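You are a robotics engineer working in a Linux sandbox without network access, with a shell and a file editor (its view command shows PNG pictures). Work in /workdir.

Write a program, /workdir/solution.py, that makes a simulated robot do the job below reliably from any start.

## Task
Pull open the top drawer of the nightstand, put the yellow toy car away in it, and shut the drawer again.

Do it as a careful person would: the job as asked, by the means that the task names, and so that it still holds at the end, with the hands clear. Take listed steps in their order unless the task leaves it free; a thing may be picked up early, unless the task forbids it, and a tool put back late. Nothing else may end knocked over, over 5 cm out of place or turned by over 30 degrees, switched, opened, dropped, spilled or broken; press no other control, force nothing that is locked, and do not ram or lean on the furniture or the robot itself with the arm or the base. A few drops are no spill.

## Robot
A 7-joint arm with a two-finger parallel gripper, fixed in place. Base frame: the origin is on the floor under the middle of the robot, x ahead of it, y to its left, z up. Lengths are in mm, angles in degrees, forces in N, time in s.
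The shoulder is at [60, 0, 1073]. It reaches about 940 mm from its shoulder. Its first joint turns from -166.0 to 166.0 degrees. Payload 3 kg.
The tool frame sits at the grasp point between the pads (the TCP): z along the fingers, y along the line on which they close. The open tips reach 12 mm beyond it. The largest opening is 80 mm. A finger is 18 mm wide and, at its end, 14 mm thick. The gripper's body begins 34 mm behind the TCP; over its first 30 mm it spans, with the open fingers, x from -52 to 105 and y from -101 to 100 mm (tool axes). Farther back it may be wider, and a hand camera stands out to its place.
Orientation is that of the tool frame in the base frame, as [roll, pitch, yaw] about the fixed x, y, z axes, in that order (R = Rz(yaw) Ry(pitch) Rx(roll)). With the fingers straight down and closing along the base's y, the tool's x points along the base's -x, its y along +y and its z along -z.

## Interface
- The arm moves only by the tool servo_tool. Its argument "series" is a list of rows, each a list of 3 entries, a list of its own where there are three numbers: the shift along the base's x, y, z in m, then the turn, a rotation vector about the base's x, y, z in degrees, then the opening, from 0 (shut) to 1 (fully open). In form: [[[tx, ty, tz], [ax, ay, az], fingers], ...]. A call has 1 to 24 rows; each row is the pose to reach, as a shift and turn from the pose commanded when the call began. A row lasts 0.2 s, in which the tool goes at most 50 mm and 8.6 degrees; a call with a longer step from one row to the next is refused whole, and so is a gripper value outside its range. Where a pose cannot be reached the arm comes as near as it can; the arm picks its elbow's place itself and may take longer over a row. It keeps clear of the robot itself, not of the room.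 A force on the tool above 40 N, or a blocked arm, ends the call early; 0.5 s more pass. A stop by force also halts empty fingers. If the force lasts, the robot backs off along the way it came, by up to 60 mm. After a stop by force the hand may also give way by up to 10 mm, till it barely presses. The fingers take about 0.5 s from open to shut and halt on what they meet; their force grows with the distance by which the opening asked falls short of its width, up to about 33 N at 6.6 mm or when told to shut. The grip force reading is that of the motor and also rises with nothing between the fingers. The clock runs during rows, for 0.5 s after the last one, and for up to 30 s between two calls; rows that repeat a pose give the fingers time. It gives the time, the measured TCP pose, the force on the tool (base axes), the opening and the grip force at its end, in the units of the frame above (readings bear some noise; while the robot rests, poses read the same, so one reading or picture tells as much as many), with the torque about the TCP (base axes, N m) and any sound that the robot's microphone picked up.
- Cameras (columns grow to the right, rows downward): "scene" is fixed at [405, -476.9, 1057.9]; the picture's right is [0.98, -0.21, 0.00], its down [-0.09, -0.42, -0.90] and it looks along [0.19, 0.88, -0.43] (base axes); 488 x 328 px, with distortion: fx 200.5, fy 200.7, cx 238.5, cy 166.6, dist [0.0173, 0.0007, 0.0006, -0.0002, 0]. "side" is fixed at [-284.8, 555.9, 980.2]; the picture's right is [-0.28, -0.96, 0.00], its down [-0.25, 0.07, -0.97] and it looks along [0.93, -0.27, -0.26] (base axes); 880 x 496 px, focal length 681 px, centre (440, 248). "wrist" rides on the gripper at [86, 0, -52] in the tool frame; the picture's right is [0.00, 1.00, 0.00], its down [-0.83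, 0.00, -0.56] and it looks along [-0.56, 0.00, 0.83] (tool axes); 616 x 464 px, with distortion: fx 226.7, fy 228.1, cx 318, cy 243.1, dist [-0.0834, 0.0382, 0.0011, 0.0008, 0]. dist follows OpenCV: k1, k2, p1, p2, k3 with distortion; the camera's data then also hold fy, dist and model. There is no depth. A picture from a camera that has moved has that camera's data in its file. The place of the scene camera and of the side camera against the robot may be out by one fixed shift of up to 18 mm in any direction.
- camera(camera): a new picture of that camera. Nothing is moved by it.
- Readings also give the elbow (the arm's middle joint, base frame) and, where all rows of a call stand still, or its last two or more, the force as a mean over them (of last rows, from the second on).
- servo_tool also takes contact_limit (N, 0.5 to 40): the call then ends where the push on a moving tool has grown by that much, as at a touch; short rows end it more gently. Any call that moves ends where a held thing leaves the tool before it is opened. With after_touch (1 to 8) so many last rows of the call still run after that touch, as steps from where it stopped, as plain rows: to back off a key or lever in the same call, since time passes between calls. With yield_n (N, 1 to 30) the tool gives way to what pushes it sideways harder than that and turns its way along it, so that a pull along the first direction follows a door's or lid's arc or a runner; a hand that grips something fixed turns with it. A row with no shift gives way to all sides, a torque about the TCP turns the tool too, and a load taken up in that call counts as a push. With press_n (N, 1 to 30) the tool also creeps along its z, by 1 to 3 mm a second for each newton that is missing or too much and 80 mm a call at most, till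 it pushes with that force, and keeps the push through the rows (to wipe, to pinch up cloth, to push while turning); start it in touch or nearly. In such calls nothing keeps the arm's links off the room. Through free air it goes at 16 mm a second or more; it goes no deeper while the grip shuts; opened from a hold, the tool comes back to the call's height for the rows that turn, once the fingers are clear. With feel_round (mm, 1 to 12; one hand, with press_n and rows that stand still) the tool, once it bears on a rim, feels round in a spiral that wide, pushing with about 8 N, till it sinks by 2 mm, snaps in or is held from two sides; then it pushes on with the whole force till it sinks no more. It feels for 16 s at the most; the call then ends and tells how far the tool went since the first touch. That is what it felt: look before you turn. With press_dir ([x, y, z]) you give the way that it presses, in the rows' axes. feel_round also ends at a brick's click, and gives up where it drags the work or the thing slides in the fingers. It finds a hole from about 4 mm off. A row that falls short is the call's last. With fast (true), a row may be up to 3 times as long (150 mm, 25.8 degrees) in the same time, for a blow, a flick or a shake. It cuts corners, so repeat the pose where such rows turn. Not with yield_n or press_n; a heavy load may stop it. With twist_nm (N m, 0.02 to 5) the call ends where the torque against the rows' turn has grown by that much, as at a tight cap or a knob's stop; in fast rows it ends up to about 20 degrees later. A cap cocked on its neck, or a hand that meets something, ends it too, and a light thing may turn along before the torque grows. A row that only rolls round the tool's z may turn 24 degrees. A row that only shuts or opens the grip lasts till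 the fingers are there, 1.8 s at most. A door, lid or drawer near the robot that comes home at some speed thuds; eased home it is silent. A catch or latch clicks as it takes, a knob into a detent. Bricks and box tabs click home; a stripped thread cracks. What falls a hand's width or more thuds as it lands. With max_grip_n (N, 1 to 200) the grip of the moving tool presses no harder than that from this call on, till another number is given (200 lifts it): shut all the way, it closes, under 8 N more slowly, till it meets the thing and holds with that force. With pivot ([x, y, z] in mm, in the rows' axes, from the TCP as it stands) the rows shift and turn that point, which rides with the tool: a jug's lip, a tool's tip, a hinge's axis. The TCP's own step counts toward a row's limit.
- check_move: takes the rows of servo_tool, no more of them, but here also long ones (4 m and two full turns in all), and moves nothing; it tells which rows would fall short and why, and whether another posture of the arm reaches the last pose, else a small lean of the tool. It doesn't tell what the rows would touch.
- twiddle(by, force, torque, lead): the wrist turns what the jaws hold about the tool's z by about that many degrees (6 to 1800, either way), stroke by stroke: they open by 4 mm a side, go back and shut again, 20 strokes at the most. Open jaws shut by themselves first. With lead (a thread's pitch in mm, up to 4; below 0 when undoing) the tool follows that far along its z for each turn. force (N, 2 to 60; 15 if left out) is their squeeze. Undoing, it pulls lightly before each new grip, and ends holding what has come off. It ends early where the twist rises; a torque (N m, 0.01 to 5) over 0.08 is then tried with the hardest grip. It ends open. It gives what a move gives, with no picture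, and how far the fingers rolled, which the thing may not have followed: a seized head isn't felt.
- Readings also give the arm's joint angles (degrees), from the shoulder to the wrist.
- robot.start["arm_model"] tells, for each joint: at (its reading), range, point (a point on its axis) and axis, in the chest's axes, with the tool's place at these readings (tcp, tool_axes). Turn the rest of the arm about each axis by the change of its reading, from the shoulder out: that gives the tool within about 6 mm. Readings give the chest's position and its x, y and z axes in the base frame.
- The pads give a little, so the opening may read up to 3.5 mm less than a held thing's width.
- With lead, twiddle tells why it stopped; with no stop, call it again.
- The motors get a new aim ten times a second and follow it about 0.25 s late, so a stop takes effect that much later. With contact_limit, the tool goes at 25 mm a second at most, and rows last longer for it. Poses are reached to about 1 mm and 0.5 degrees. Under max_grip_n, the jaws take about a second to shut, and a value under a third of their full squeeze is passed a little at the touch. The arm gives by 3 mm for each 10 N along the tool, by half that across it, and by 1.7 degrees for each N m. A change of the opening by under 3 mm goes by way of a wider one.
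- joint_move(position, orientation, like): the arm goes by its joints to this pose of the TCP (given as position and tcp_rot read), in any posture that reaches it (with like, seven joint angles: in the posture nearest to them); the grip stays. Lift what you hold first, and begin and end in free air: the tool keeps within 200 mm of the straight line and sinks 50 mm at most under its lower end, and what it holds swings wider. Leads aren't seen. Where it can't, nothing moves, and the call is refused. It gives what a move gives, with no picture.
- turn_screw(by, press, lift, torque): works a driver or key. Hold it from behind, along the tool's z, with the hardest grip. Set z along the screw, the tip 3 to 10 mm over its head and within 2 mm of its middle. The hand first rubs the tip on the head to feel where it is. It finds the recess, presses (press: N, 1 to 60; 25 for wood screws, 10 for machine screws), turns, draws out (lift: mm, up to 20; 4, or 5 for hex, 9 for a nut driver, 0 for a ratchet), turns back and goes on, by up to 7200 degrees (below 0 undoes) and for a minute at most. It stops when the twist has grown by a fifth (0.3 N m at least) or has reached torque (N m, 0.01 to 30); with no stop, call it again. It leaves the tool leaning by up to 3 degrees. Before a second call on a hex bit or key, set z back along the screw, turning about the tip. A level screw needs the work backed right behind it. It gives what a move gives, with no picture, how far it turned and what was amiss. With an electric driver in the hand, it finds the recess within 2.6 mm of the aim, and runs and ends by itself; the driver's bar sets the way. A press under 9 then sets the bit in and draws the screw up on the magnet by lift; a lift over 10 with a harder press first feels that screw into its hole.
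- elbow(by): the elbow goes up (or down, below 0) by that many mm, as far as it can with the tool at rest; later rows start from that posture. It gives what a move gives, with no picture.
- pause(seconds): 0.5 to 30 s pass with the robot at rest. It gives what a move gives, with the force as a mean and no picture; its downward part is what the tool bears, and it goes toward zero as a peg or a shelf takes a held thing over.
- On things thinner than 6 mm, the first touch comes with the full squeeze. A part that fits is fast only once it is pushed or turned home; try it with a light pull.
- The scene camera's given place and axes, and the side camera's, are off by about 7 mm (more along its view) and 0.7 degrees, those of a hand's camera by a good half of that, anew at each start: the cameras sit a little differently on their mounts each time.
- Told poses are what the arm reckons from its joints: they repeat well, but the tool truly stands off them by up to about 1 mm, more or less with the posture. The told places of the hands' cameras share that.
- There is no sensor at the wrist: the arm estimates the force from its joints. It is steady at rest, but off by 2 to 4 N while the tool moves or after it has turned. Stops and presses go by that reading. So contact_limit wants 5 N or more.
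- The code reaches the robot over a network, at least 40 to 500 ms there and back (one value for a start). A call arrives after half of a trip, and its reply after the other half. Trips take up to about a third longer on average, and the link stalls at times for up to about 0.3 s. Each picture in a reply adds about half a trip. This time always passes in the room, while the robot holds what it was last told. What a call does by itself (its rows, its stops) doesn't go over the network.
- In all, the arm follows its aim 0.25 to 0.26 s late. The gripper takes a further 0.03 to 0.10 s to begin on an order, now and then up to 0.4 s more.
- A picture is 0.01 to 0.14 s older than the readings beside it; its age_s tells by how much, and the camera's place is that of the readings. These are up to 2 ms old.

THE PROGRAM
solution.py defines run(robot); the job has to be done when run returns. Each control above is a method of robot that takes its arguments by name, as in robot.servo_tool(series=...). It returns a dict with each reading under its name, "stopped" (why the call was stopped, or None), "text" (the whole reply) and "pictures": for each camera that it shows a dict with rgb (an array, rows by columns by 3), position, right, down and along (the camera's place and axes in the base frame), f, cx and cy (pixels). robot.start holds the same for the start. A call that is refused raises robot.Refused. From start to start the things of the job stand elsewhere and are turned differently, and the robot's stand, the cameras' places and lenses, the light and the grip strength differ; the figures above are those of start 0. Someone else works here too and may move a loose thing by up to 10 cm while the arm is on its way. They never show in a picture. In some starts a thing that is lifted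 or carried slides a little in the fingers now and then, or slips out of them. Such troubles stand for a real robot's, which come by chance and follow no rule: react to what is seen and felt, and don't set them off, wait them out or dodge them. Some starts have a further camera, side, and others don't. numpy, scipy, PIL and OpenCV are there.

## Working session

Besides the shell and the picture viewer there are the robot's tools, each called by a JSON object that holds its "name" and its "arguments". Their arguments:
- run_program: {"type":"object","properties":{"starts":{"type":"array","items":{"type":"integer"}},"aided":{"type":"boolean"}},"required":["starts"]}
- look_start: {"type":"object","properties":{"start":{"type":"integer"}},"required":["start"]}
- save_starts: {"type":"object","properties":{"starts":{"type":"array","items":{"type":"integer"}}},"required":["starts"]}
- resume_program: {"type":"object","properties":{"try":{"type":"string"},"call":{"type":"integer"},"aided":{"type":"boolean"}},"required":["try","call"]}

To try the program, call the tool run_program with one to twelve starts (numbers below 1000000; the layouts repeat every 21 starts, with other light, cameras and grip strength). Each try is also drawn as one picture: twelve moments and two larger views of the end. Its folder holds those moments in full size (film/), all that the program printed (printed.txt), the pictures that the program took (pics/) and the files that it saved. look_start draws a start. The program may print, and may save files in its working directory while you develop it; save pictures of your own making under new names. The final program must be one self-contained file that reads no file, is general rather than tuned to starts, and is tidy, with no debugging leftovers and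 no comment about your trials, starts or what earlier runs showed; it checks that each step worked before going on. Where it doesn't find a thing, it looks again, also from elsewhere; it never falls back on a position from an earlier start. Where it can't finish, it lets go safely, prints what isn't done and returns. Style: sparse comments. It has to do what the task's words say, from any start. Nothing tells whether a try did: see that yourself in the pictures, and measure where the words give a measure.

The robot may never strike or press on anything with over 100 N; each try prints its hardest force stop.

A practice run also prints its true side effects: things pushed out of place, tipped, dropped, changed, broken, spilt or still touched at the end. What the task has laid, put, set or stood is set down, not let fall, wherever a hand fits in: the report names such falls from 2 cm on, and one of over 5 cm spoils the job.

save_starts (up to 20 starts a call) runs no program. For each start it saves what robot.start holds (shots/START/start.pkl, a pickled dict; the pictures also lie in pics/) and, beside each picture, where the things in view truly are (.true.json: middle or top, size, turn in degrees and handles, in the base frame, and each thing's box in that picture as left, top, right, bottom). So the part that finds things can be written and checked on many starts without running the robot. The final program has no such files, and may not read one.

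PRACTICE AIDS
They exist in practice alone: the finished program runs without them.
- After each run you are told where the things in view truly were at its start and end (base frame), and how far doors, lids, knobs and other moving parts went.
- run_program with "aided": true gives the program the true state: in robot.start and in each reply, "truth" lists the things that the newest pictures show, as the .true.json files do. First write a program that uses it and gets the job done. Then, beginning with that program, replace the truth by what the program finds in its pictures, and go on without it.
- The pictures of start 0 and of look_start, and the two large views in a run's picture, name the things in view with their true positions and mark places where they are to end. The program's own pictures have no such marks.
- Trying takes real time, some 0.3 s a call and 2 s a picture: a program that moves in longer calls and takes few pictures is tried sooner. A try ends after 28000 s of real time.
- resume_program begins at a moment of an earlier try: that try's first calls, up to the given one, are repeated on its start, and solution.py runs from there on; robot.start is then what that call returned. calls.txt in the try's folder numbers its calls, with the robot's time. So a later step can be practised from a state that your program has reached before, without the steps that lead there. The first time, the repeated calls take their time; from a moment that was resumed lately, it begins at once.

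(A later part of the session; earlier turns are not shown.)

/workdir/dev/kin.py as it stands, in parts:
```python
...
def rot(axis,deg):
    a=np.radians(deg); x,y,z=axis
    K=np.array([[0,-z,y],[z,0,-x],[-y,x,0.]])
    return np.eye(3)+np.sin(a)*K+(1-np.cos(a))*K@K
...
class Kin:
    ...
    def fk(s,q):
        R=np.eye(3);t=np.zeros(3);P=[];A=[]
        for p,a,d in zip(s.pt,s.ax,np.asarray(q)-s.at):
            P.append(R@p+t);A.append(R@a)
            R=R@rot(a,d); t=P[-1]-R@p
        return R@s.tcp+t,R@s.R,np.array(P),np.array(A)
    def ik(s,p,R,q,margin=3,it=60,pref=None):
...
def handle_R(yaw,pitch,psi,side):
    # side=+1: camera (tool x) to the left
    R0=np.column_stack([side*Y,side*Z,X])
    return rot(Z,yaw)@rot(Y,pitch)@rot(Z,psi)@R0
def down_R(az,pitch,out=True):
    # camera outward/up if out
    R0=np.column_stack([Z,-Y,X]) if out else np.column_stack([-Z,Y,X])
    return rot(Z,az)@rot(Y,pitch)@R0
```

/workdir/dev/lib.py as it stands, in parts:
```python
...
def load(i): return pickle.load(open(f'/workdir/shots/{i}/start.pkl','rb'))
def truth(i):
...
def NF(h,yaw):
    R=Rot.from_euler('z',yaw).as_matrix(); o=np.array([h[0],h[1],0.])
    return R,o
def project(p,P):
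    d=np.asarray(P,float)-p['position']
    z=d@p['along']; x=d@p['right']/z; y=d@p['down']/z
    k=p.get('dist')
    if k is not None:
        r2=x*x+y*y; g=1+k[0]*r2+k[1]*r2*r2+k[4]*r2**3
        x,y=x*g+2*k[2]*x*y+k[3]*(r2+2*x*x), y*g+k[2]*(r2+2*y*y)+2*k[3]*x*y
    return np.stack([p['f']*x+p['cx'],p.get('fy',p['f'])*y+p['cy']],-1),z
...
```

```bash
cd /workdir && cat > dev/f2.py <<'E'
from lib import *
from kin import *
np.set_printoptions(precision=0,suppress=True,linewidth=200)
rng=np.random.default_rng(0)
for i in [20]:
    s=load(i);h,yaw,car=truth(i);K=Kin(s);yaw=np.degrees(yaw);u=rot(Z,yaw)@X
    az=np.degrees(np.arctan2(h[1],h[0]-60))
    S=K.pt[0]
    for pitch in (12,18,24,30):
      for psi in (-24,-16,-8,0,8,16,24,32):
        R=handle_R(yaw,pitch,psi,1)
        c=h-207*R[:,2]; d=S-c; ax=d@R[:,2]; rad=np.linalg.norm(d-ax*R[:,2])
        dist=np.hypot(ax,rad-88)
        sols=[]
        if dist<720:
          for k in range(12):
            q=K.ik(h,R,[az,100,rng.uniform(-90,90),45,rng.uniform(-160,160),45,rng.uniform(-200,100)],it=80)
            if q is not None: sols.append(q)
        sols.sort(key=lambda q:abs(q[2]))
        print(pitch,psi,dist.round(),len(sols),sols[:1])
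E
python3 dev/f2.py
```

```text
12 -24 722.0 0 []
12 -16 715.0 0 []
12 -8 712.0 0 []
12 0 712.0 0 []
12 8 712.0 0 []
12 16 712.0 0 []
12 24 713.0 0 []
12 32 716.0 0 []
18 -24 718.0 0 []
18 -16 713.0 0 []
18 -8 712.0 0 []
18 0 713.0 0 []
18 8 713.0 0 []
18 16 712.0 0 []
18 24 712.0 0 []
18 32 713.0 0 []
24 -24 716.0 0 []
24 -16 712.0 0 []
24 -8 712.0 0 []
24 0 716.0 0 []
24 8 718.0 0 []
24 16 715.0 0 []
24 24 712.0 0 []
24 32 712.0 0 []
30 -24 715.0 0 []
30 -16 712.0 0 []
30 -8 714.0 0 []
30 0 721.0 0 []
30 8 726.0 0 []
30 16 719.0 0 []
30 24 713.0 0 []
30 32 712.0 0 []
```

```bash
cd /workdir && cat > dev/base.py <<'E'
import pickle
from scipy.optimize import least_squares
np.set_printoptions(precision=1,suppress=True,linewidth=200)
class Arm:
    def __init__(s,robot):
        s.r=robot; s.st=robot.start; s.K=Kin(robot.start) if 'arm_model' in robot.start else None; s.grip=robot.start['width']/80; s.n=0
    @property
    def p(s): return np.array(s.st['position'],float)
    @property
    def R(s): return Rot.from_euler('xyz',s.st['tcp_rot'],degrees=True).as_matrix()
    @property
    def q(s): return np.array(s.st['joint angles'],float)
    def rows(s,p,R,grip,step=40,ang=7):
        d=np.asarray(p)-s.p; w=Rot.from_matrix(R@s.R.T).as_rotvec(degrees=True)
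        n=int(max(1,np.ceil(np.linalg.norm(d)/step),np.ceil(np.linalg.norm(w)/ang)))
        return [[list(d*k/n/1000),list(w*k/n),grip] for k in range(1,n+1)]
    def log(s,tag):
        t=s.st; print(tag,'t',t['t'],'p',s.p,'q',s.q,'F',t['wrist_force'],'w',t['width'],t['grip_force'],t['stopped'])
    def move(s,p,R=None,grip=None,step=40,ang=7,**kw):
        R=s.R if R is None else R
        if grip is not None: s.grip=grip
        for _ in range(5):
            rows=s.rows(p,R,s.grip,step,ang)
            s.st=s.r.servo_tool(series=rows[:24],**kw)
            if len(rows)<=24 or s.st['stopped']: break
        s.log('move err %.1f'%np.linalg.norm(s.p-p))
        return s.st
    def jmove(s,q,maxd=60):
        q0=s.q; n=int(np.ceil(np.abs(q-q0).max()/maxd))
        for k in range(1,n+1):
            qq=q0+(q-q0)*k/n; p,R,_,_=s.K.fk(qq)
            s.st=s.r.joint_move(position=list(p),orientation=list(Rot.from_matrix(R).as_euler('xyz',degrees=True)),like=list(qq))
            s.log('jmove dq %s'%(s.q-qq))
    def shot(s,cam='wrist'):
        r=s.r.camera(camera=cam); s.n+=1
        pickle.dump((r,s.st['position'],s.st['tcp_rot'],s.st['width']),open(f'shot{s.n:02d}.pkl','wb')); return r
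def tru(r):
    T=r['truth']
    if isinstance(T,dict): T=T.get('things',T)
    return T
def handle_q(K,h,yaw,q0):
    N=rot(Z,yaw)
    def res(q):
        p,R,P,A=K.fk(q); p=N.T@(p-h); R=N.T@R
        pitch=np.degrees(np.arctan2(-R[2,2],R[0,2]))
        zz=np.array([R[0,2],0,R[2,2]]);zz/=np.linalg.norm(zz)
        return np.r_[R[1,1]*300,p@R[:,1]*3,p@zz*0.6,p[1]*0.08,(pitch-12)*0.15,max(0,pitch-20),R[1,2]*3,q[2]*0.05,max(0,abs(q[4])-150)*0.2]
    r=least_squares(res,np.clip(q0,K.lo+2,K.hi-2),bounds=(K.lo+1,K.hi-1))
    print('handle',r.x,r.fun)
    return r.x
E
cat > dev/e1.py <<'E'
def run(robot):
    a=Arm(robot); T=tru(robot.start)
    d=[t for t in T if t['name']=='top nightstand drawer'][0]
    h=np.array(d['handles'][0]); yaw=np.degrees(np.arctan2(-d['axis'][1],-d['axis'][0])); N=rot(Z,yaw); o=h*[1,1,0]
    W=lambda *p:N@np.array(p,float)+o
    r=a.move(W(-280,0,900),down_R(yaw,70,False)); print(r['text']); print(r.keys(), list(r['pictures']))
    print(a.shot()['text'])
    a.move(W(-280,0,700),down_R(yaw,65,False)); a.shot()
    a.move(W(-160,120,650),down_R(yaw-20,65,False)); a.shot()
    a.move(W(-160,-120,650),down_R(yaw+20,65,False)); a.shot()
    a.move(W(-280,0,850),down_R(yaw,60,False))
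    az=np.degrees(np.arctan2(h[1],h[0]-60))
    qg=handle_q(a.K,h,yaw,np.array([az,85,0,70,150,45,-90.]))
    pg,Rg,_,_=a.K.fk(qg)
    qp=a.K.ik(pg-70*Rg[:,2],Rg,qg,margin=1)
    print('pre',qp)
    a.jmove(qp); print(a.st['text'])
    a.shot(); a.shot('side')
    print(robot.check_move(series=a.rows(pg,Rg,0.5))['text'])
    print(robot.check_move(series=a.rows(pg+N@[300,0,0],Rg,0.5)))
    a.move(pg,Rg,0.5,step=15); a.shot()
    a.move(pg,Rg,0); a.shot(); a.shot('side')
    for k in range(1,6):
        r=a.move(pg-N@X*49*k,Rg,0,step=8)
    print(r['text'])
    a.shot()
    a.move(a.p,Rg,0.5)
    a.move(a.p-30*Rg[:,2],Rg)
    a.move(a.p+[0,0,250],Rg); a.shot(); a.shot('side')
    q=a.K.ik(W(-170,0,850),down_R(yaw,90,False),[az,20,0,100,0,60,0])
    a.jmove(q); r=a.shot()
    a.move(W(-130,0,720),down_R(yaw,90,False)); r=a.shot()
    print(tru(r))
E
cat dev/kin.py dev/base.py dev/e1.py > solution.py
```

```text
(no output)
```

{"name": "run_program", "arguments": {"starts": [7], "aided": true}}

```text
start 7: the program ran to its end; ended at 63 s after 39 calls; force stops 7, the hardest at 51 N; side effects: none; picture: runs/003_start7/film.png
truly, at the start (base frame, mm): top nightstand drawer middle [867.0, -29.0, 523.0], slid to -0.0 (shut 0.0, open 250.0); toy car middle [863.0, -272.0, 703.0], turned -107.0 degrees; front wheel middle [796.0, -103.0, 742.0], turned to 0.0 degrees (shut 0.0, open 360.0); toy car middle [806.0, -122.0, 747.0], turned 118.0 degrees; front wheel middle [838.0, -73.0, 821.0], turned to -0.0 degrees (shut 0.0, open 360.0); rear wheel middle [816.0, -140.0, 742.0], turned to 0.0 degrees (shut 0.0, open 360.0); toy car middle [851.0, -57.0, 826.0], turned -128.0 degrees; rear wheel middle [864.0, -40.0, 821.0], turned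 to -0.0 degrees (shut 0.0, open 360.0); wooden lid middle [914.0, -33.0, 806.0], turned -65.0 degrees; rear wheel middle [869.0, -252.0, 697.0], turned to 0.0 degrees (shut 0.0, open 360.0); big book middle [899.0, -62.0, 713.0], turned -65.0 degrees; wooden box middle [914.0, -33.0, 768.0], turned -65.0 degrees; front wheel middle [857.0, -292.0, 697.0], turned to 0.0 degrees (shut 0.0, open 360.0)
truly, at the end (base frame, mm): top nightstand drawer middle [867.0, -29.0, 523.0], slid to -0.0 (shut 0.0, open 250.0); toy car middle [863.0, -272.0, 703.0], turned -107.0 degrees; front wheel middle [796.0, -103.0, 742.0], turned to 0.0 degrees (shut 0.0, open 360.0); toy car middle [806.0, -122.0, 747.0], turned 118.0 degrees; rear wheel middle [816.0, -140.0, 742.0], turned to 0.0 degrees (shut 0.0, open 360.0); front wheel middle [838.0, -73.0, 821.0], turned to -0.0 degrees (shut 0.0, open 360.0); toy car middle [851.0, -57.0, 826.0], turned -128.0 degrees; big book middle [899.0, -62.0, 713.0], turned -65.0 degrees; wooden box middle [914.0, -33.0, 768.0], turned -65.0 degrees; wooden lid middle [914.0, -33.0, 806.0], turned -65.0 degrees; baseball cap middle [886.0, 144.0, 799.0], turned -155.0 degrees; rear wheel middle [869.0, -252.0, 697.0], turned to 0.0 degrees (shut 0.0, open 360.0); front wheel middle [857.0, -292.0, 697.0], turned to 0.0 degrees (shut 0.0, open 360.0)
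truly, parts that move: top nightstand drawer slides from 0 (shut) to 250 (open) mm: -0 at the start, -0 to -0 on the way, -0 at the end; front wheel turns from 0 (shut) to 360 (open) degrees: 0 at the start, 0 to 0 on the way, 0 at the end; front wheel turns from 0 (shut) to 360 (open) degrees: -0 at the start, -0 to -0 on the way, -0 at the end; rear wheel turns from 0 (shut) to 360 (open) degrees: 0 at the start, 0 to 0 on the way, 0 at the end; rear wheel turns from 0 (shut) to 360 (open) degrees: -0 at the start, -0 to -0 on the way, -0 at the end; rear wheel turns from 0 (shut) to 360 (open) degrees: 0 at the start, 0 to 0 on the way, 0 at the end; front wheel turns from 0 (shut) to 360 (open) degrees: 0 at the start, 0 to 0 on the way, 0 at the end; rear wheel turns from 0 (shut) to 360 (open) degrees: 0 at the start, 0 to 0 on the way, 0 at the end
one
jmove dq [ 0.6 -0.1 -0.5 -0.   0.1  0.  -0.1] t 57.2 p [403.1  -5.4 721.1] q [-13.5  31.7   0.6 139.7  44.9  49.1 -38.7] F [1.7, 1.9, -0.6] w 40.0 0.1 None
jmove dq [ 1.1  0.1 -1.  -0.1  0.5  0.2 -0.5] t 59.5 p [535.9 -29.  850. ] q [ -2.4  11.9  -1.  141.9   0.5  26.3  -4. ] F [0.3, -0.5, -0.5] w 40.0 0.1 None
move err 0.7 t 62.1 p [576.7 -29.  719.8] q [ -2.3  36.4  -0.6 129.2   1.3  14.3  -3.8] F [0.0, -0.7, 0.2] w 40.0 0.2 None
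[{'name': 'top nightstand drawer', 'centre': [867.0, -29.0, 523.0], 'handles': [[706.0, -29.0, 542.0]], 'moves': 'slides', 'axis': [-1.0, 0.0, 0.0], 'now': -0.0, 'shut_open': [0.0, 250.0]}, {'name': 'toy car', 'centre': [863.0, -272.0, 703.0], 'size': [72.0, 28.0, 16.0], 'yaw': -107.0, 'tilt': 0, 'foot_top_z': [695.0, 711.0]}, {'name': 'front wheel', 'centre': [796.0, -103.0, 742.0], 'moves': 'turns', 'axis': [-0.88, -0.47, 0.0], 'pivot': [796.0, -103.0, 742.0], 'now': 0.0, 'shut_open': [0.0, 360.0]}, {'name': 'toy car', 'centre': [806.0, -122.0, 747.0], 'size': [72.0, 28.0, 16.0], 'yaw': 118.0, 'tilt': 0, 'foot_top_z': [739.0, 755.0]}, {'name': 'rear wheel', 'centre': [816.0, -140.0, 742.0], 'moves': 'turns', 'axis': [-0.88, -0.47, 0.0], 'pivot': [816.0, -140.0, 742.0], 'now': 0.0, 'shut_open': [0.0, 360.0]}, {'name': 'front wheel', 'centre': [838.0, -73.0, 821.0], 'moves': 'turns', 'axis': [0.79, -0.62, 0.0], 'pivot': [838.0, -73.0, 821.0], 'now': -0.0, 'shut_open': [0.0, 360.0]}, {'name': 'toy car', 'centre': [851.0, -57.0, 826.0], 'size': [72.0, 28.0, 16.0], 'yaw': -128.0, 'tilt': 0, 'foot_top_z': [818.0, 834.0]}, {'name': 'big book', 'centre': [899.0, -62.0, 713.0], 'size': [220.0, 280.0, 44.0], 'yaw': -65.0, 'tilt': 0, 'foot_top_z': [691.0, 735.0]}, {'name': 'wooden box', 'centre': [914.0, -33.0, 768.0], 'size': [140.0, 224.0, 66.0], 'yaw': -65.0, 'tilt': 0, 'foot_top_z': [735.0, 801.0]}, {'name': 'wooden lid', 'centre': [914.0, -33.0, 806.0], 'size': [140.0, 224.0, 17.0], 'yaw': -65.0, 'tilt': 0, 'foot_top_z': [797.0, 814.0]}, {'name': 'baseball cap', 'centre': [886.0, 144.0, 799.0], 'size': [165.0, 237.0, 102.0], 'yaw': -155.0, 'tilt': 36, 'foot_top_z': [688.0, 910.0]}, {'name': 'rear wheel', 'centre': [869.0, -252.0, 697.0], 'moves': 'turns', 'axis': [0.96, -0.29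, 0.0], 'pivot': [869.0, -252.0, 697.0], 'now': 0.0, 'shut_open': [0.0, 360.0]}, {'name': 'front wheel', 'centre': [857.0, -292.0, 697.0], 'moves': 'turns', 'axis': [0.96, -0.29, 0.0], 'pivot': [857.0, -292.0, 697.0], 'now': 0.0, 'shut_open': [0.0, 360.0]}]
```

```bash
cd /workdir && ls runs/003_start7 runs/003_start7/pics | head -80; cut -c1-420 runs/003_start7/printed.txt | grep -v '^chest\|^elbow\|^wrist_\|^width\|^grip_f\|^t: \|^position\|^tcp_rot\|^joint an'
```

```text
runs/003_start7:
calls.txt
film
film.png
pics
printed.txt
shot01.pkl
shot02.pkl
shot03.pkl
shot04.pkl
shot05.pkl
shot06.pkl
shot07.pkl
shot08.pkl
shot09.pkl
shot10.pkl
shot11.pkl
shot12.pkl
shot13.pkl
shot14.pkl
solution.py

runs/003_start7/pics:
000_scene.json
000_scene.png
000_side.json
000_side.png
000_wrist.json
000_wrist.png
002_wrist.json
002_wrist.png
005_wrist.json
005_wrist.png
007_wrist.json
007_wrist.png
010_wrist.json
010_wrist.png
016_wrist.json
016_wrist.png
017_side.json
017_side.png
022_wrist.json
022_wrist.png
024_wrist.json
024_wrist.png
026_side.json
026_side.png
035_wrist.json
035_wrist.png
040_wrist.json
040_wrist.png
041_side.json
041_side.png
046_wrist.json
046_wrist.png
049_wrist.json
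049_wrist.png
move err 0.8 t 1.6 p [425.5 -29.2 899.4] q [  1.1 -12.8  -0.7 173.3  20.8  -0.8 -20.6] F [0.6, -0.6, -0.6] w 80.0 0.1 None
joints allow a turn about the tool's z of: [170.0, -250.0]
dict_keys(['stopped', 'text', 't', 'position', 'tcp_rot', 'wrist_force', 'wrist_torque', 'width', 'grip_force', 'joint angles', 'elbow', "joints allow a turn about the tool's z of", 'chest position', 'chest axes', 'truth', 'pictures']) []
taken
move err 0.4 t 6.2 p [426.4 -29.  700.2] q [-106.1  -59.1  130.2  149.7  145.4   41.6  -99.7] F [-0.1, 1.3, 0.5] w 80.0 0.1 None
move err 0.5 t 8.9 p [546.5  91.2 649.9] q [-118.1  -64.   147.   116.   131.7    8.4  -62.6] F [-0.6, -0.4, -0.3] w 80.0 0.0 None
move err 0.8 t 12.0 p [ 545.4 -149.5  650.2] q [-131.7  -80.3  124.5  125.7  130.7   63.7 -112.9] F [-0.1, 1.3, -0.7] w 80.0 0.1 None
move err 0.5 t 15.2 p [425.7 -28.8 850.3] q [-77.5 -46.   97.3 163.7 125.6  35.8 -88.8] F [0.4, -0.7, -1.8] w 80.0 0.2 None
handle [-17.1  82.9   8.1  87.5 150.6  66.2 -89.6] [-0.  -0.  -0.  -0.  -0.   0.   0.7  0.4  0.1]
pre [-21.1  76.9   6.6 103.  148.4  74.9 -92.7]
jmove dq [-2.  -0.6  2.   0.1  0.2  0.4  0.3] t 17.5 p [ 598.2  146.2 1020.1] q [-60.7  -5.6  69.1 143.6 133.4  49.2 -89.8] F [1.0, 3.5, -1.9] w 80.0 0.2 None
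jmove dq [ 1.8 -0.7 -2.   0.1  0.1  0.9  0.7] t 19.9 p [726.5  47.3 933.8] q [-38.1  35.2  34.8 123.4 140.9  62.8 -90.7] F [2.0, 4.9, -0.6] w 80.0 0.1 None
jmove dq [ -8.1 -19.1  13.2   9.3  -4.3  -5.1   1. ] t 21.9 p [718.   -7.8 739.9] q [-29.2  57.8  19.8 112.3 144.1  69.8 -91.7] F [-1.9, 3.4, 4.4] w 67.6 0.0 the force on the tool passed its limit at 40 N (the readings are from after the stop); the commanded pose is now the measured one
stops so far: 1, the hardest at 40 N
stopped: the force on the tool passed its limit at 40 N (the readings are from after the stop); the commanded pose is now the measured one
every row is in reach
{'stopped': None, 'text': 'would fall short: row 6, 7, 8, 9 (row 6: joint 2 at its end (1 is at the shoulder); short by 32.0 mm and 1.0 degrees; no clear posture reaches the last pose from here)', 'would fall short': 'row 6, 7, 8, 9 (row 6: joint 2 at its end (1 is at the shoulder); short by 32.0 mm and 1.0 degrees; no clear posture reaches the last pose from here)', 'truth': [{'name': 'top nightstand drawer', 'centr
move err 181.0 t 25.9 p [717.2  -7.2 721.3] q [-28.4  60.3  18.9 110.4 143.9  70.3 -92.4] F [-4.2, 1.0, 7.2] w 30.0 0.1 stopped in row 4: the force on the tool passed its limit at 50 N (the readings are from after the stop); the commanded pose is now the measured one
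move err 165.7 t 28.0 p [717.9  -9.9 706.1] q [-27.7  62.1  18.1 108.5 143.8  69.4 -92.3] F [-0.4, 3.5, 4.9] w 0.0 0.1 stopped in row 2: the force on the tool passed its limit at 40 N (the readings are from after the stop); the commanded pose is now the measured one
move err 175.1 t 31.4 p [717.4  -9.7 705.2] q [-27.7  62.9  17.9 108.4 143.6  71.5 -93.4] F [0.4, 3.4, 5.7] w 0.0 0.0 stopped in row 4: the force on the tool passed its limit at 50 N (the readings are from after the stop); the commanded pose is now the measured one
move err 197.5 t 33.2 p [717.5  -9.4 705.1] q [-27.6  63.6  17.7 108.2 143.5  73.4 -94.7] F [2.5, 5.1, 3.3] w 0.0 0.0 stopped in row 5: the force on the tool passed its limit at 48 N (the readings are from after the stop); the commanded pose is now the measured one
move err 228.3 t 35.1 p [717.8  -9.3 704.8] q [-27.5  64.3  17.5 107.8 143.3  75.2 -95.7] F [2.8, 3.5, 4.9] w 0.0 0.1 stopped in row 5: the force on the tool passed its limit at 51 N (the readings are from after the stop); the commanded pose is now the measured one
move err 260.2 t 37.1 p [712.2  -9.7 704.5] q [-27.8  64.7  17.2 108.6 143.   77.6 -97. ] F [3.3, 4.3, 2.7] w 0.0 0.0 stopped in row 5: the force on the tool passed its limit at 46 N (the readings are from after the stop); the commanded pose is now the measured one
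move err 0.7 t 46.7 p [460.9 -29.7 542.6] q [ -33.2   79.9    5.   124.   137.    92.4 -107.4] F [3.4, 3.6, 0.0] w 0.0 0.0 None
joints allow a turn about the tool's z of: [240.0, -120.0]
stops so far: 7, the hardest at 51 N
move err 0.1 t 48.6 p [461.  -29.7 542.6] q [ -33.2   79.8    5.   124.   137.    92.3 -107.4] F [2.9, 3.6, -0.1] w 40.0 0.1 None
move err 0.9 t 49.8 p [431.5 -36.3 548.5] q [ -34.4   79.5    2.7  127.4  134.6   95.3 -108.6] F [3.0, 3.2, -1.7] w 40.0 0.0 None
move err 205.6 t 51.2 p [431.7 -36.2 592.9] q [ -35.3   71.8    3.3  135.1  134.5   94.9 -108.9] F [1.7, 3.8, -2.5] w 40.0 0.1 None
jmove dq [-0.5 -0.   0.5  0.1 -0.1 -0.5 -0. ] t 55.0 p [402.4  50.6 670.8] q [-25.2  51.8   2.7 137.5  89.6  71.5 -73.8] F [2.8, 4.9, -0.6] w 40.0 0.1 None
jmove dq [ 0.6 -0.1 -0.5 -0.   0.1  0.  -0.1] t 57.2 p [403.1  -5.4 721.1] q [-13.5  31.7   0.6 139.7  44.9  49.1 -38.7] F [1.7, 1.9, -0.6] w 40.0 0.1 None
jmove dq [ 1.1  0.1 -1.  -0.1  0.5  0.2 -0.5] t 59.5 p [535.9 -29.  850. ] q [ -2.4  11.9  -1.  141.9   0.5  26.3  -4. ] F [0.3, -0.5, -0.5] w 40.0 0.1 None
move err 0.7 t 62.1 p [576.7 -29.  719.8] q [ -2.3  36.4  -0.6 129.2   1.3  14.3  -3.8] F [0.0, -0.7, 0.2] w 40.0 0.2 None
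[{'name': 'top nightstand drawer', 'centre': [867.0, -29.0, 523.0], 'handles': [[706.0, -29.0, 542.0]], 'moves': 'slides', 'axis': [-1.0, 0.0, 0.0], 'now': -0.0, 'shut_open': [0.0, 250.0]}, {'name': 'toy car', 'centre': [863.0, -272.0, 703.0], 'size': [72.0, 28.0, 16.0], 'yaw': -107.0, 'tilt': 0, 'foot_top_z': [695.0, 711.0]}, {'name': 'front wheel', 'centre': [796.0, -103.0, 742.0], 'moves': 'turns', 'axis': [-0.88,
```

View /workdir/runs/003_start7/film.png

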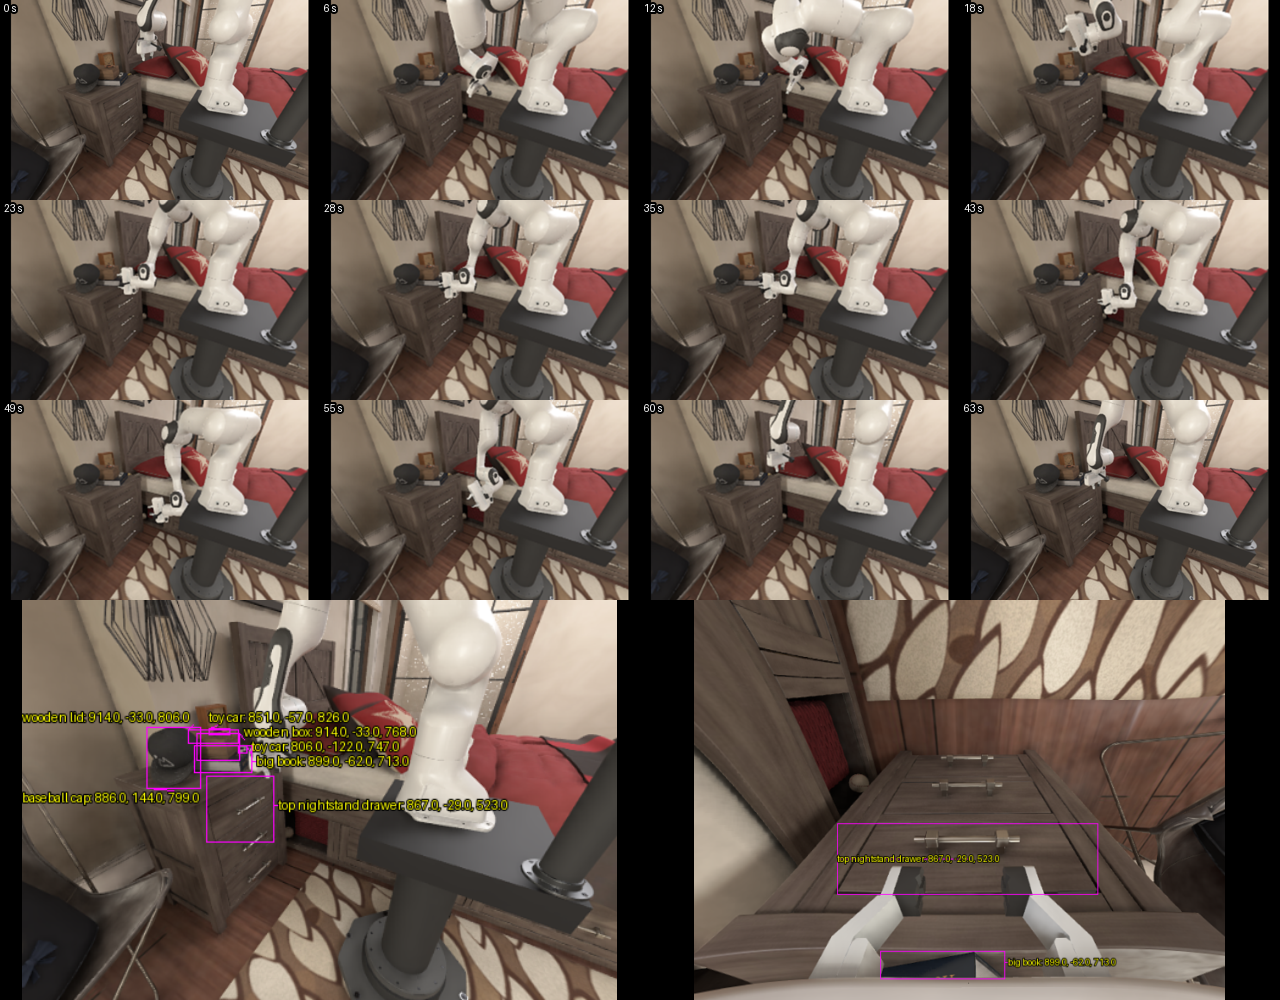

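```bash
cd /workdir && cat > dev/mp.py <<'E'
import sys,cv2,numpy as np
cols=int(sys.argv[1]); sc=float(sys.argv[2])
ims=[]
for f in sys.argv[3:]:
    im=cv2.imread(f); im=cv2.resize(im,(int(616*sc),int(464*sc)),interpolation=cv2.INTER_AREA if sc<1 else cv2.INTER_CUBIC)
    cv2.putText(im,'/'.join(f.split('/')[1::2])[:-4],(5,15),0,0.45,(0,255,0)); ims.append(im)
while len(ims)%cols: ims.append(ims[0]*0)
cv2.imwrite('/workdir/dev/c.png',np.vstack([np.hstack(ims[k:k+cols]) for k in range(0,len(ims),cols)]))
E
python3 dev/mp.py 3 1 runs/003_start7/pics/{002,005,007,010,035,046}_wrist.png
```

```text
(no output)
```

View /workdir/dev/c.png

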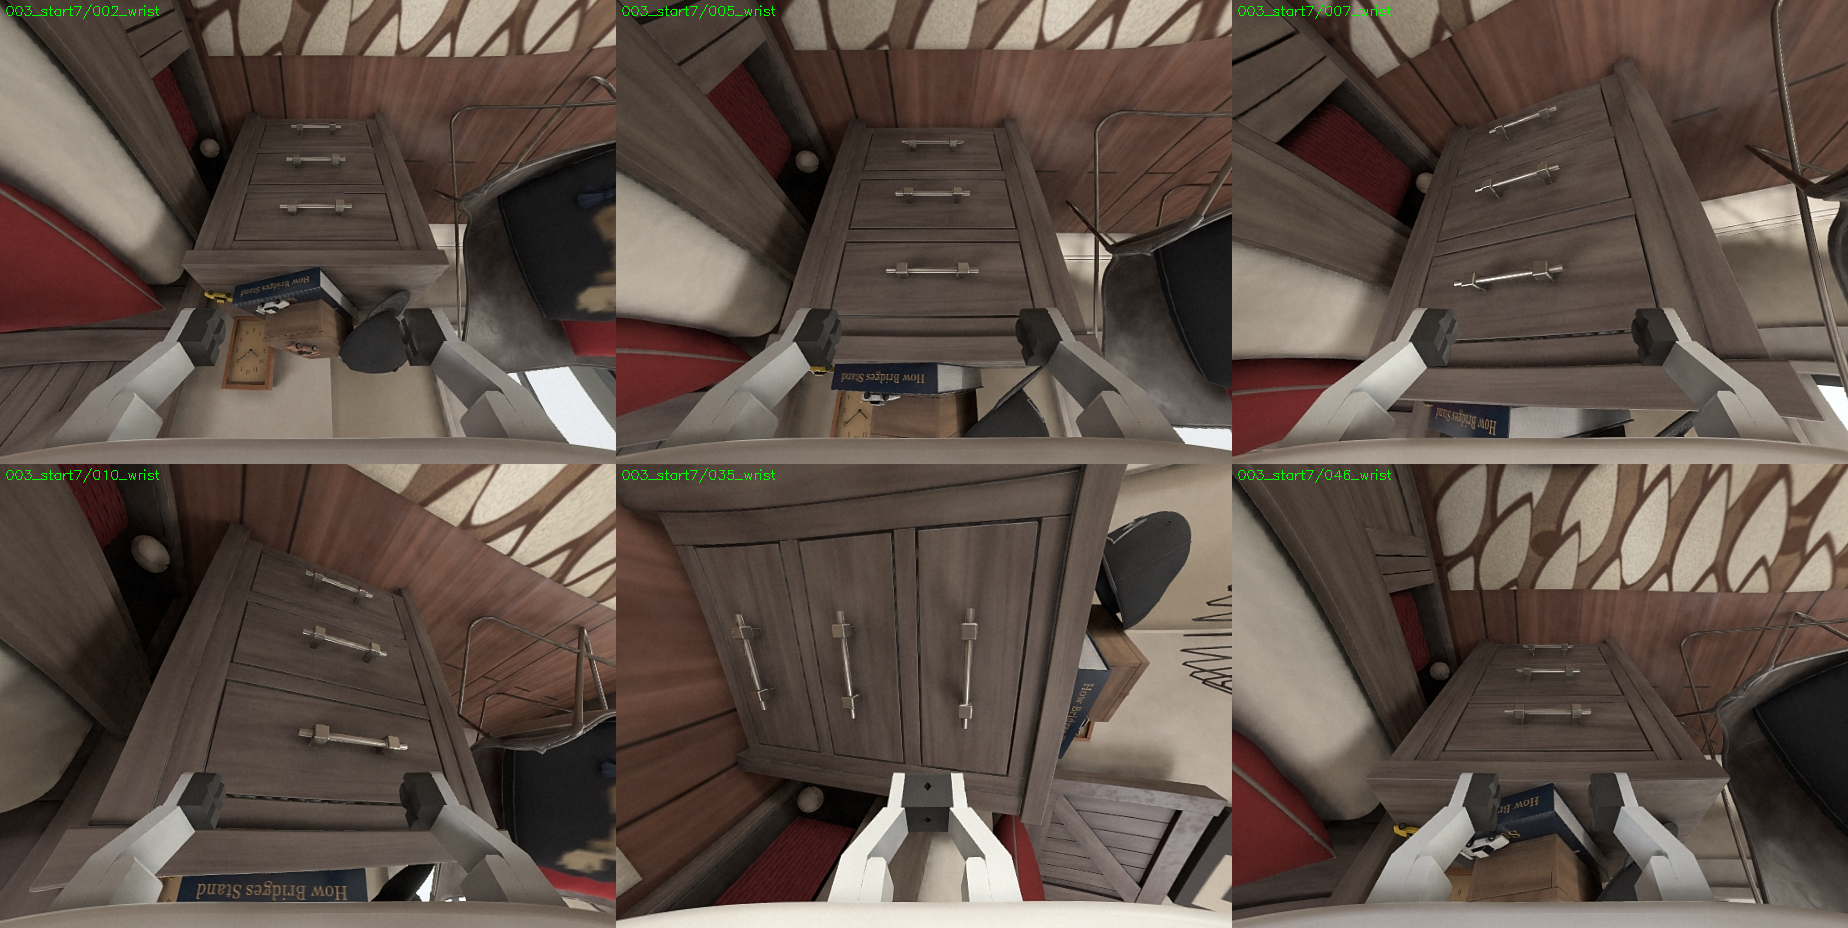

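```bash
cd /workdir && cat >> dev/lib.py <<'E'
from scipy import ndimage as ndi
from scipy.optimize import least_squares
def loadpic(f):
    p=json.load(open(f[:-4]+'.json'))
    for k in ('position','right','down','along','dist'):
        if k in p: p[k]=np.array(p[k],float)
    p['rgb']=cv2.imread(f)[:,:,::-1].copy(); return p
def corr(p,c):
    A=np.column_stack([p['right'],p['down'],p['along']]); B=A@Rot.from_rotvec(c[3:6],degrees=True).as_matrix()
    return dict(p,position=p['position']+A@c[:3],right=B[:,0],down=B[:,1],along=B[:,2])
def gray(p): return np.log(p['rgb'].astype(np.float32).mean(2)+8)
def search(p,G,P,D,kind,k):
    uv,z=project(p,P); t=project(p,P+D)[0]-uv; t/=np.linalg.norm(t,axis=1)[:,None]; n=t[:,::-1]*[1,-1]
    s=np.arange(-k-4,k+4.01,.25)
    pts=uv[:,None,None]+s[None,:,None,None]*n[:,None,None]+np.arange(-3,4.)[None,None,:,None]*t[:,None,None]
    prof=ndi.map_coordinates(G,[pts[...,1],pts[...,0]],order=1,mode='nearest').mean(2)
    r2=ndi.gaussian_filter1d(prof,4,axis=1,order=2)*16; r1=np.abs(ndi.gaussian_filter1d(prof,4,axis=1,order=1))*4
    r=np.where(kind[:,None]==0,r2,np.where(kind[:,None]==1,-r2,r1))[:,16:-16]; s=s[16:-16]
    j=r.argmax(1); h,w=G.shape
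    ok=(j>0)&(j<len(s)-1)&(z>20)&(uv[:,0]>5)&(uv[:,0]<w-5)&(uv[:,1]>5)&(uv[:,1]<h-5)
    return uv+n*s[j][:,None],n,r.max(1)*ok
E
cat > dev/ba.py <<'E'
from lib import *
np.set_printoptions(precision=2,suppress=True,linewidth=200)
h,yaw,_=truth(7);R,o=NF(h,yaw)
pics=[loadpic(f'runs/003_start7/pics/{k}_wrist.png') for k in ('002','005','007','010','035','040','046','049')]
def model(m):
    uf,hw,z0,z1,z2,z3,z4,z5,us,zs,ws,ul,wl=m
    P=[];D=[];K=[]
    def seg(a,b,n,k):
        a=np.array(a,float);b=np.array(b,float)
        for t in (np.arange(n)+.5)/n: P.append(a+(b-a)*t);D.append((b-a)/np.linalg.norm(b-a));K.append(k)
    for z in (z0,z1,z2,z3,z4): seg((uf,-175,z),(uf,175,z),14,0)
    for a,b in ((z0,z1),(z2,z3),(z4,z5)):
        for s in (-1,1): seg((uf,s*hw,a-5),(uf,s*hw,b+5),8,0)
    seg((us,-270,691),(us,270,691),20,2); seg((us,-270,zs),(us,270,zs),20,2)
    for s in (-1,1): seg((us,s*ws,686),(us,s*ws,zs+5),3,2); seg((us+10,s*ws,691),(us+120,s*ws,691),6,2); seg((ul,s*wl,600),(ul,s*wl,200),10,2)
    return np.array(P)@R.T+o,np.array(D)@R.T,np.array(K)
m0=np.array([28,185,619,465,433,279,247,93,14,653,275,24,265.])
x=np.r_[m0,np.zeros(6)]
for k in (6,4,3,2,2,1.5):
    P,D,K=model(x[:13]); obs=[]
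    for p in pics:
        uv,n,w=search(corr(p,x[13:]),gray(p),P,D,K,k); w=w*(uv[:,1]<300)
        obs.append((uv,n,np.minimum(w/0.03,1)*(w>0.012)))
    def res(x):
        P,D,K=model(x[:13])
        return np.concatenate([((project(corr(p,x[13:]),P)[0]-uv)*n).sum(1)*w for p,(uv,n,w) in zip(pics,obs)]+[(x[:13]-m0)/30,x[13:16]/10,x[16:]/1])
    r=least_squares(res,x,loss='soft_l1',f_scale=.3);x=r.x;print(x,np.median(np.abs(r.fun[r.fun!=0])))
out=[]
for p,(uv,n,w) in list(zip(pics,obs))[0:7:2]:
    im=cv2.resize(np.clip(p['rgb'][:,:,::-1]*1.5,0,255).astype(np.uint8),None,fx=1.5,fy=1.5,interpolation=cv2.INTER_CUBIC)
    for a in project(corr(p,x[13:]),P)[0]: cv2.circle(im,tuple(np.round((a+.5)*1.5-.5).astype(int)),1,(0,255,0),-1)
    out.append(im)
cv2.imwrite('dev/c.png',np.vstack([np.hstack(out[:2]),np.hstack(out[2:])]))
E
python3 dev/ba.py
```

```text
[ 28.22 184.81 619.63 465.13 431.12 280.33 246.52  96.38  16.33 654.44 276.74  24.91 269.27   2.87   2.79   0.6    0.01   0.26   0.13] 0.14938925251726057
[ 28.21 184.85 619.74 465.14 431.16 280.17 246.41  93.39  16.47 654.48 276.85  25.05 269.51   2.98   2.7    0.44  -0.01   0.25   0.13] 0.1598160009241874
[ 28.19 184.85 619.76 465.13 431.18 280.17 246.42  92.95  16.39 654.51 276.9   25.07 269.52   2.99   2.63   0.42  -0.02   0.24   0.14] 0.21413870556649636
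[ 28.24 184.85 619.71 465.1  431.17 280.12 246.48  92.88  16.42 654.49 276.71  25.04 269.47   2.96   2.71   0.48  -0.01   0.25   0.13] 0.18108045580758886
[ 28.24 184.84 619.72 465.11 431.17 280.14 246.47  92.86  16.36 654.47 276.7   25.01 269.45   2.99   2.7    0.51  -0.01   0.24   0.13] 0.21716772414099658
[ 28.29 184.82 619.64 465.05 431.11 280.14 246.48  92.88  16.52 654.41 276.6   24.98 269.38   2.91   2.75   0.61   0.     0.25   0.13] 0.12825144350526707
```

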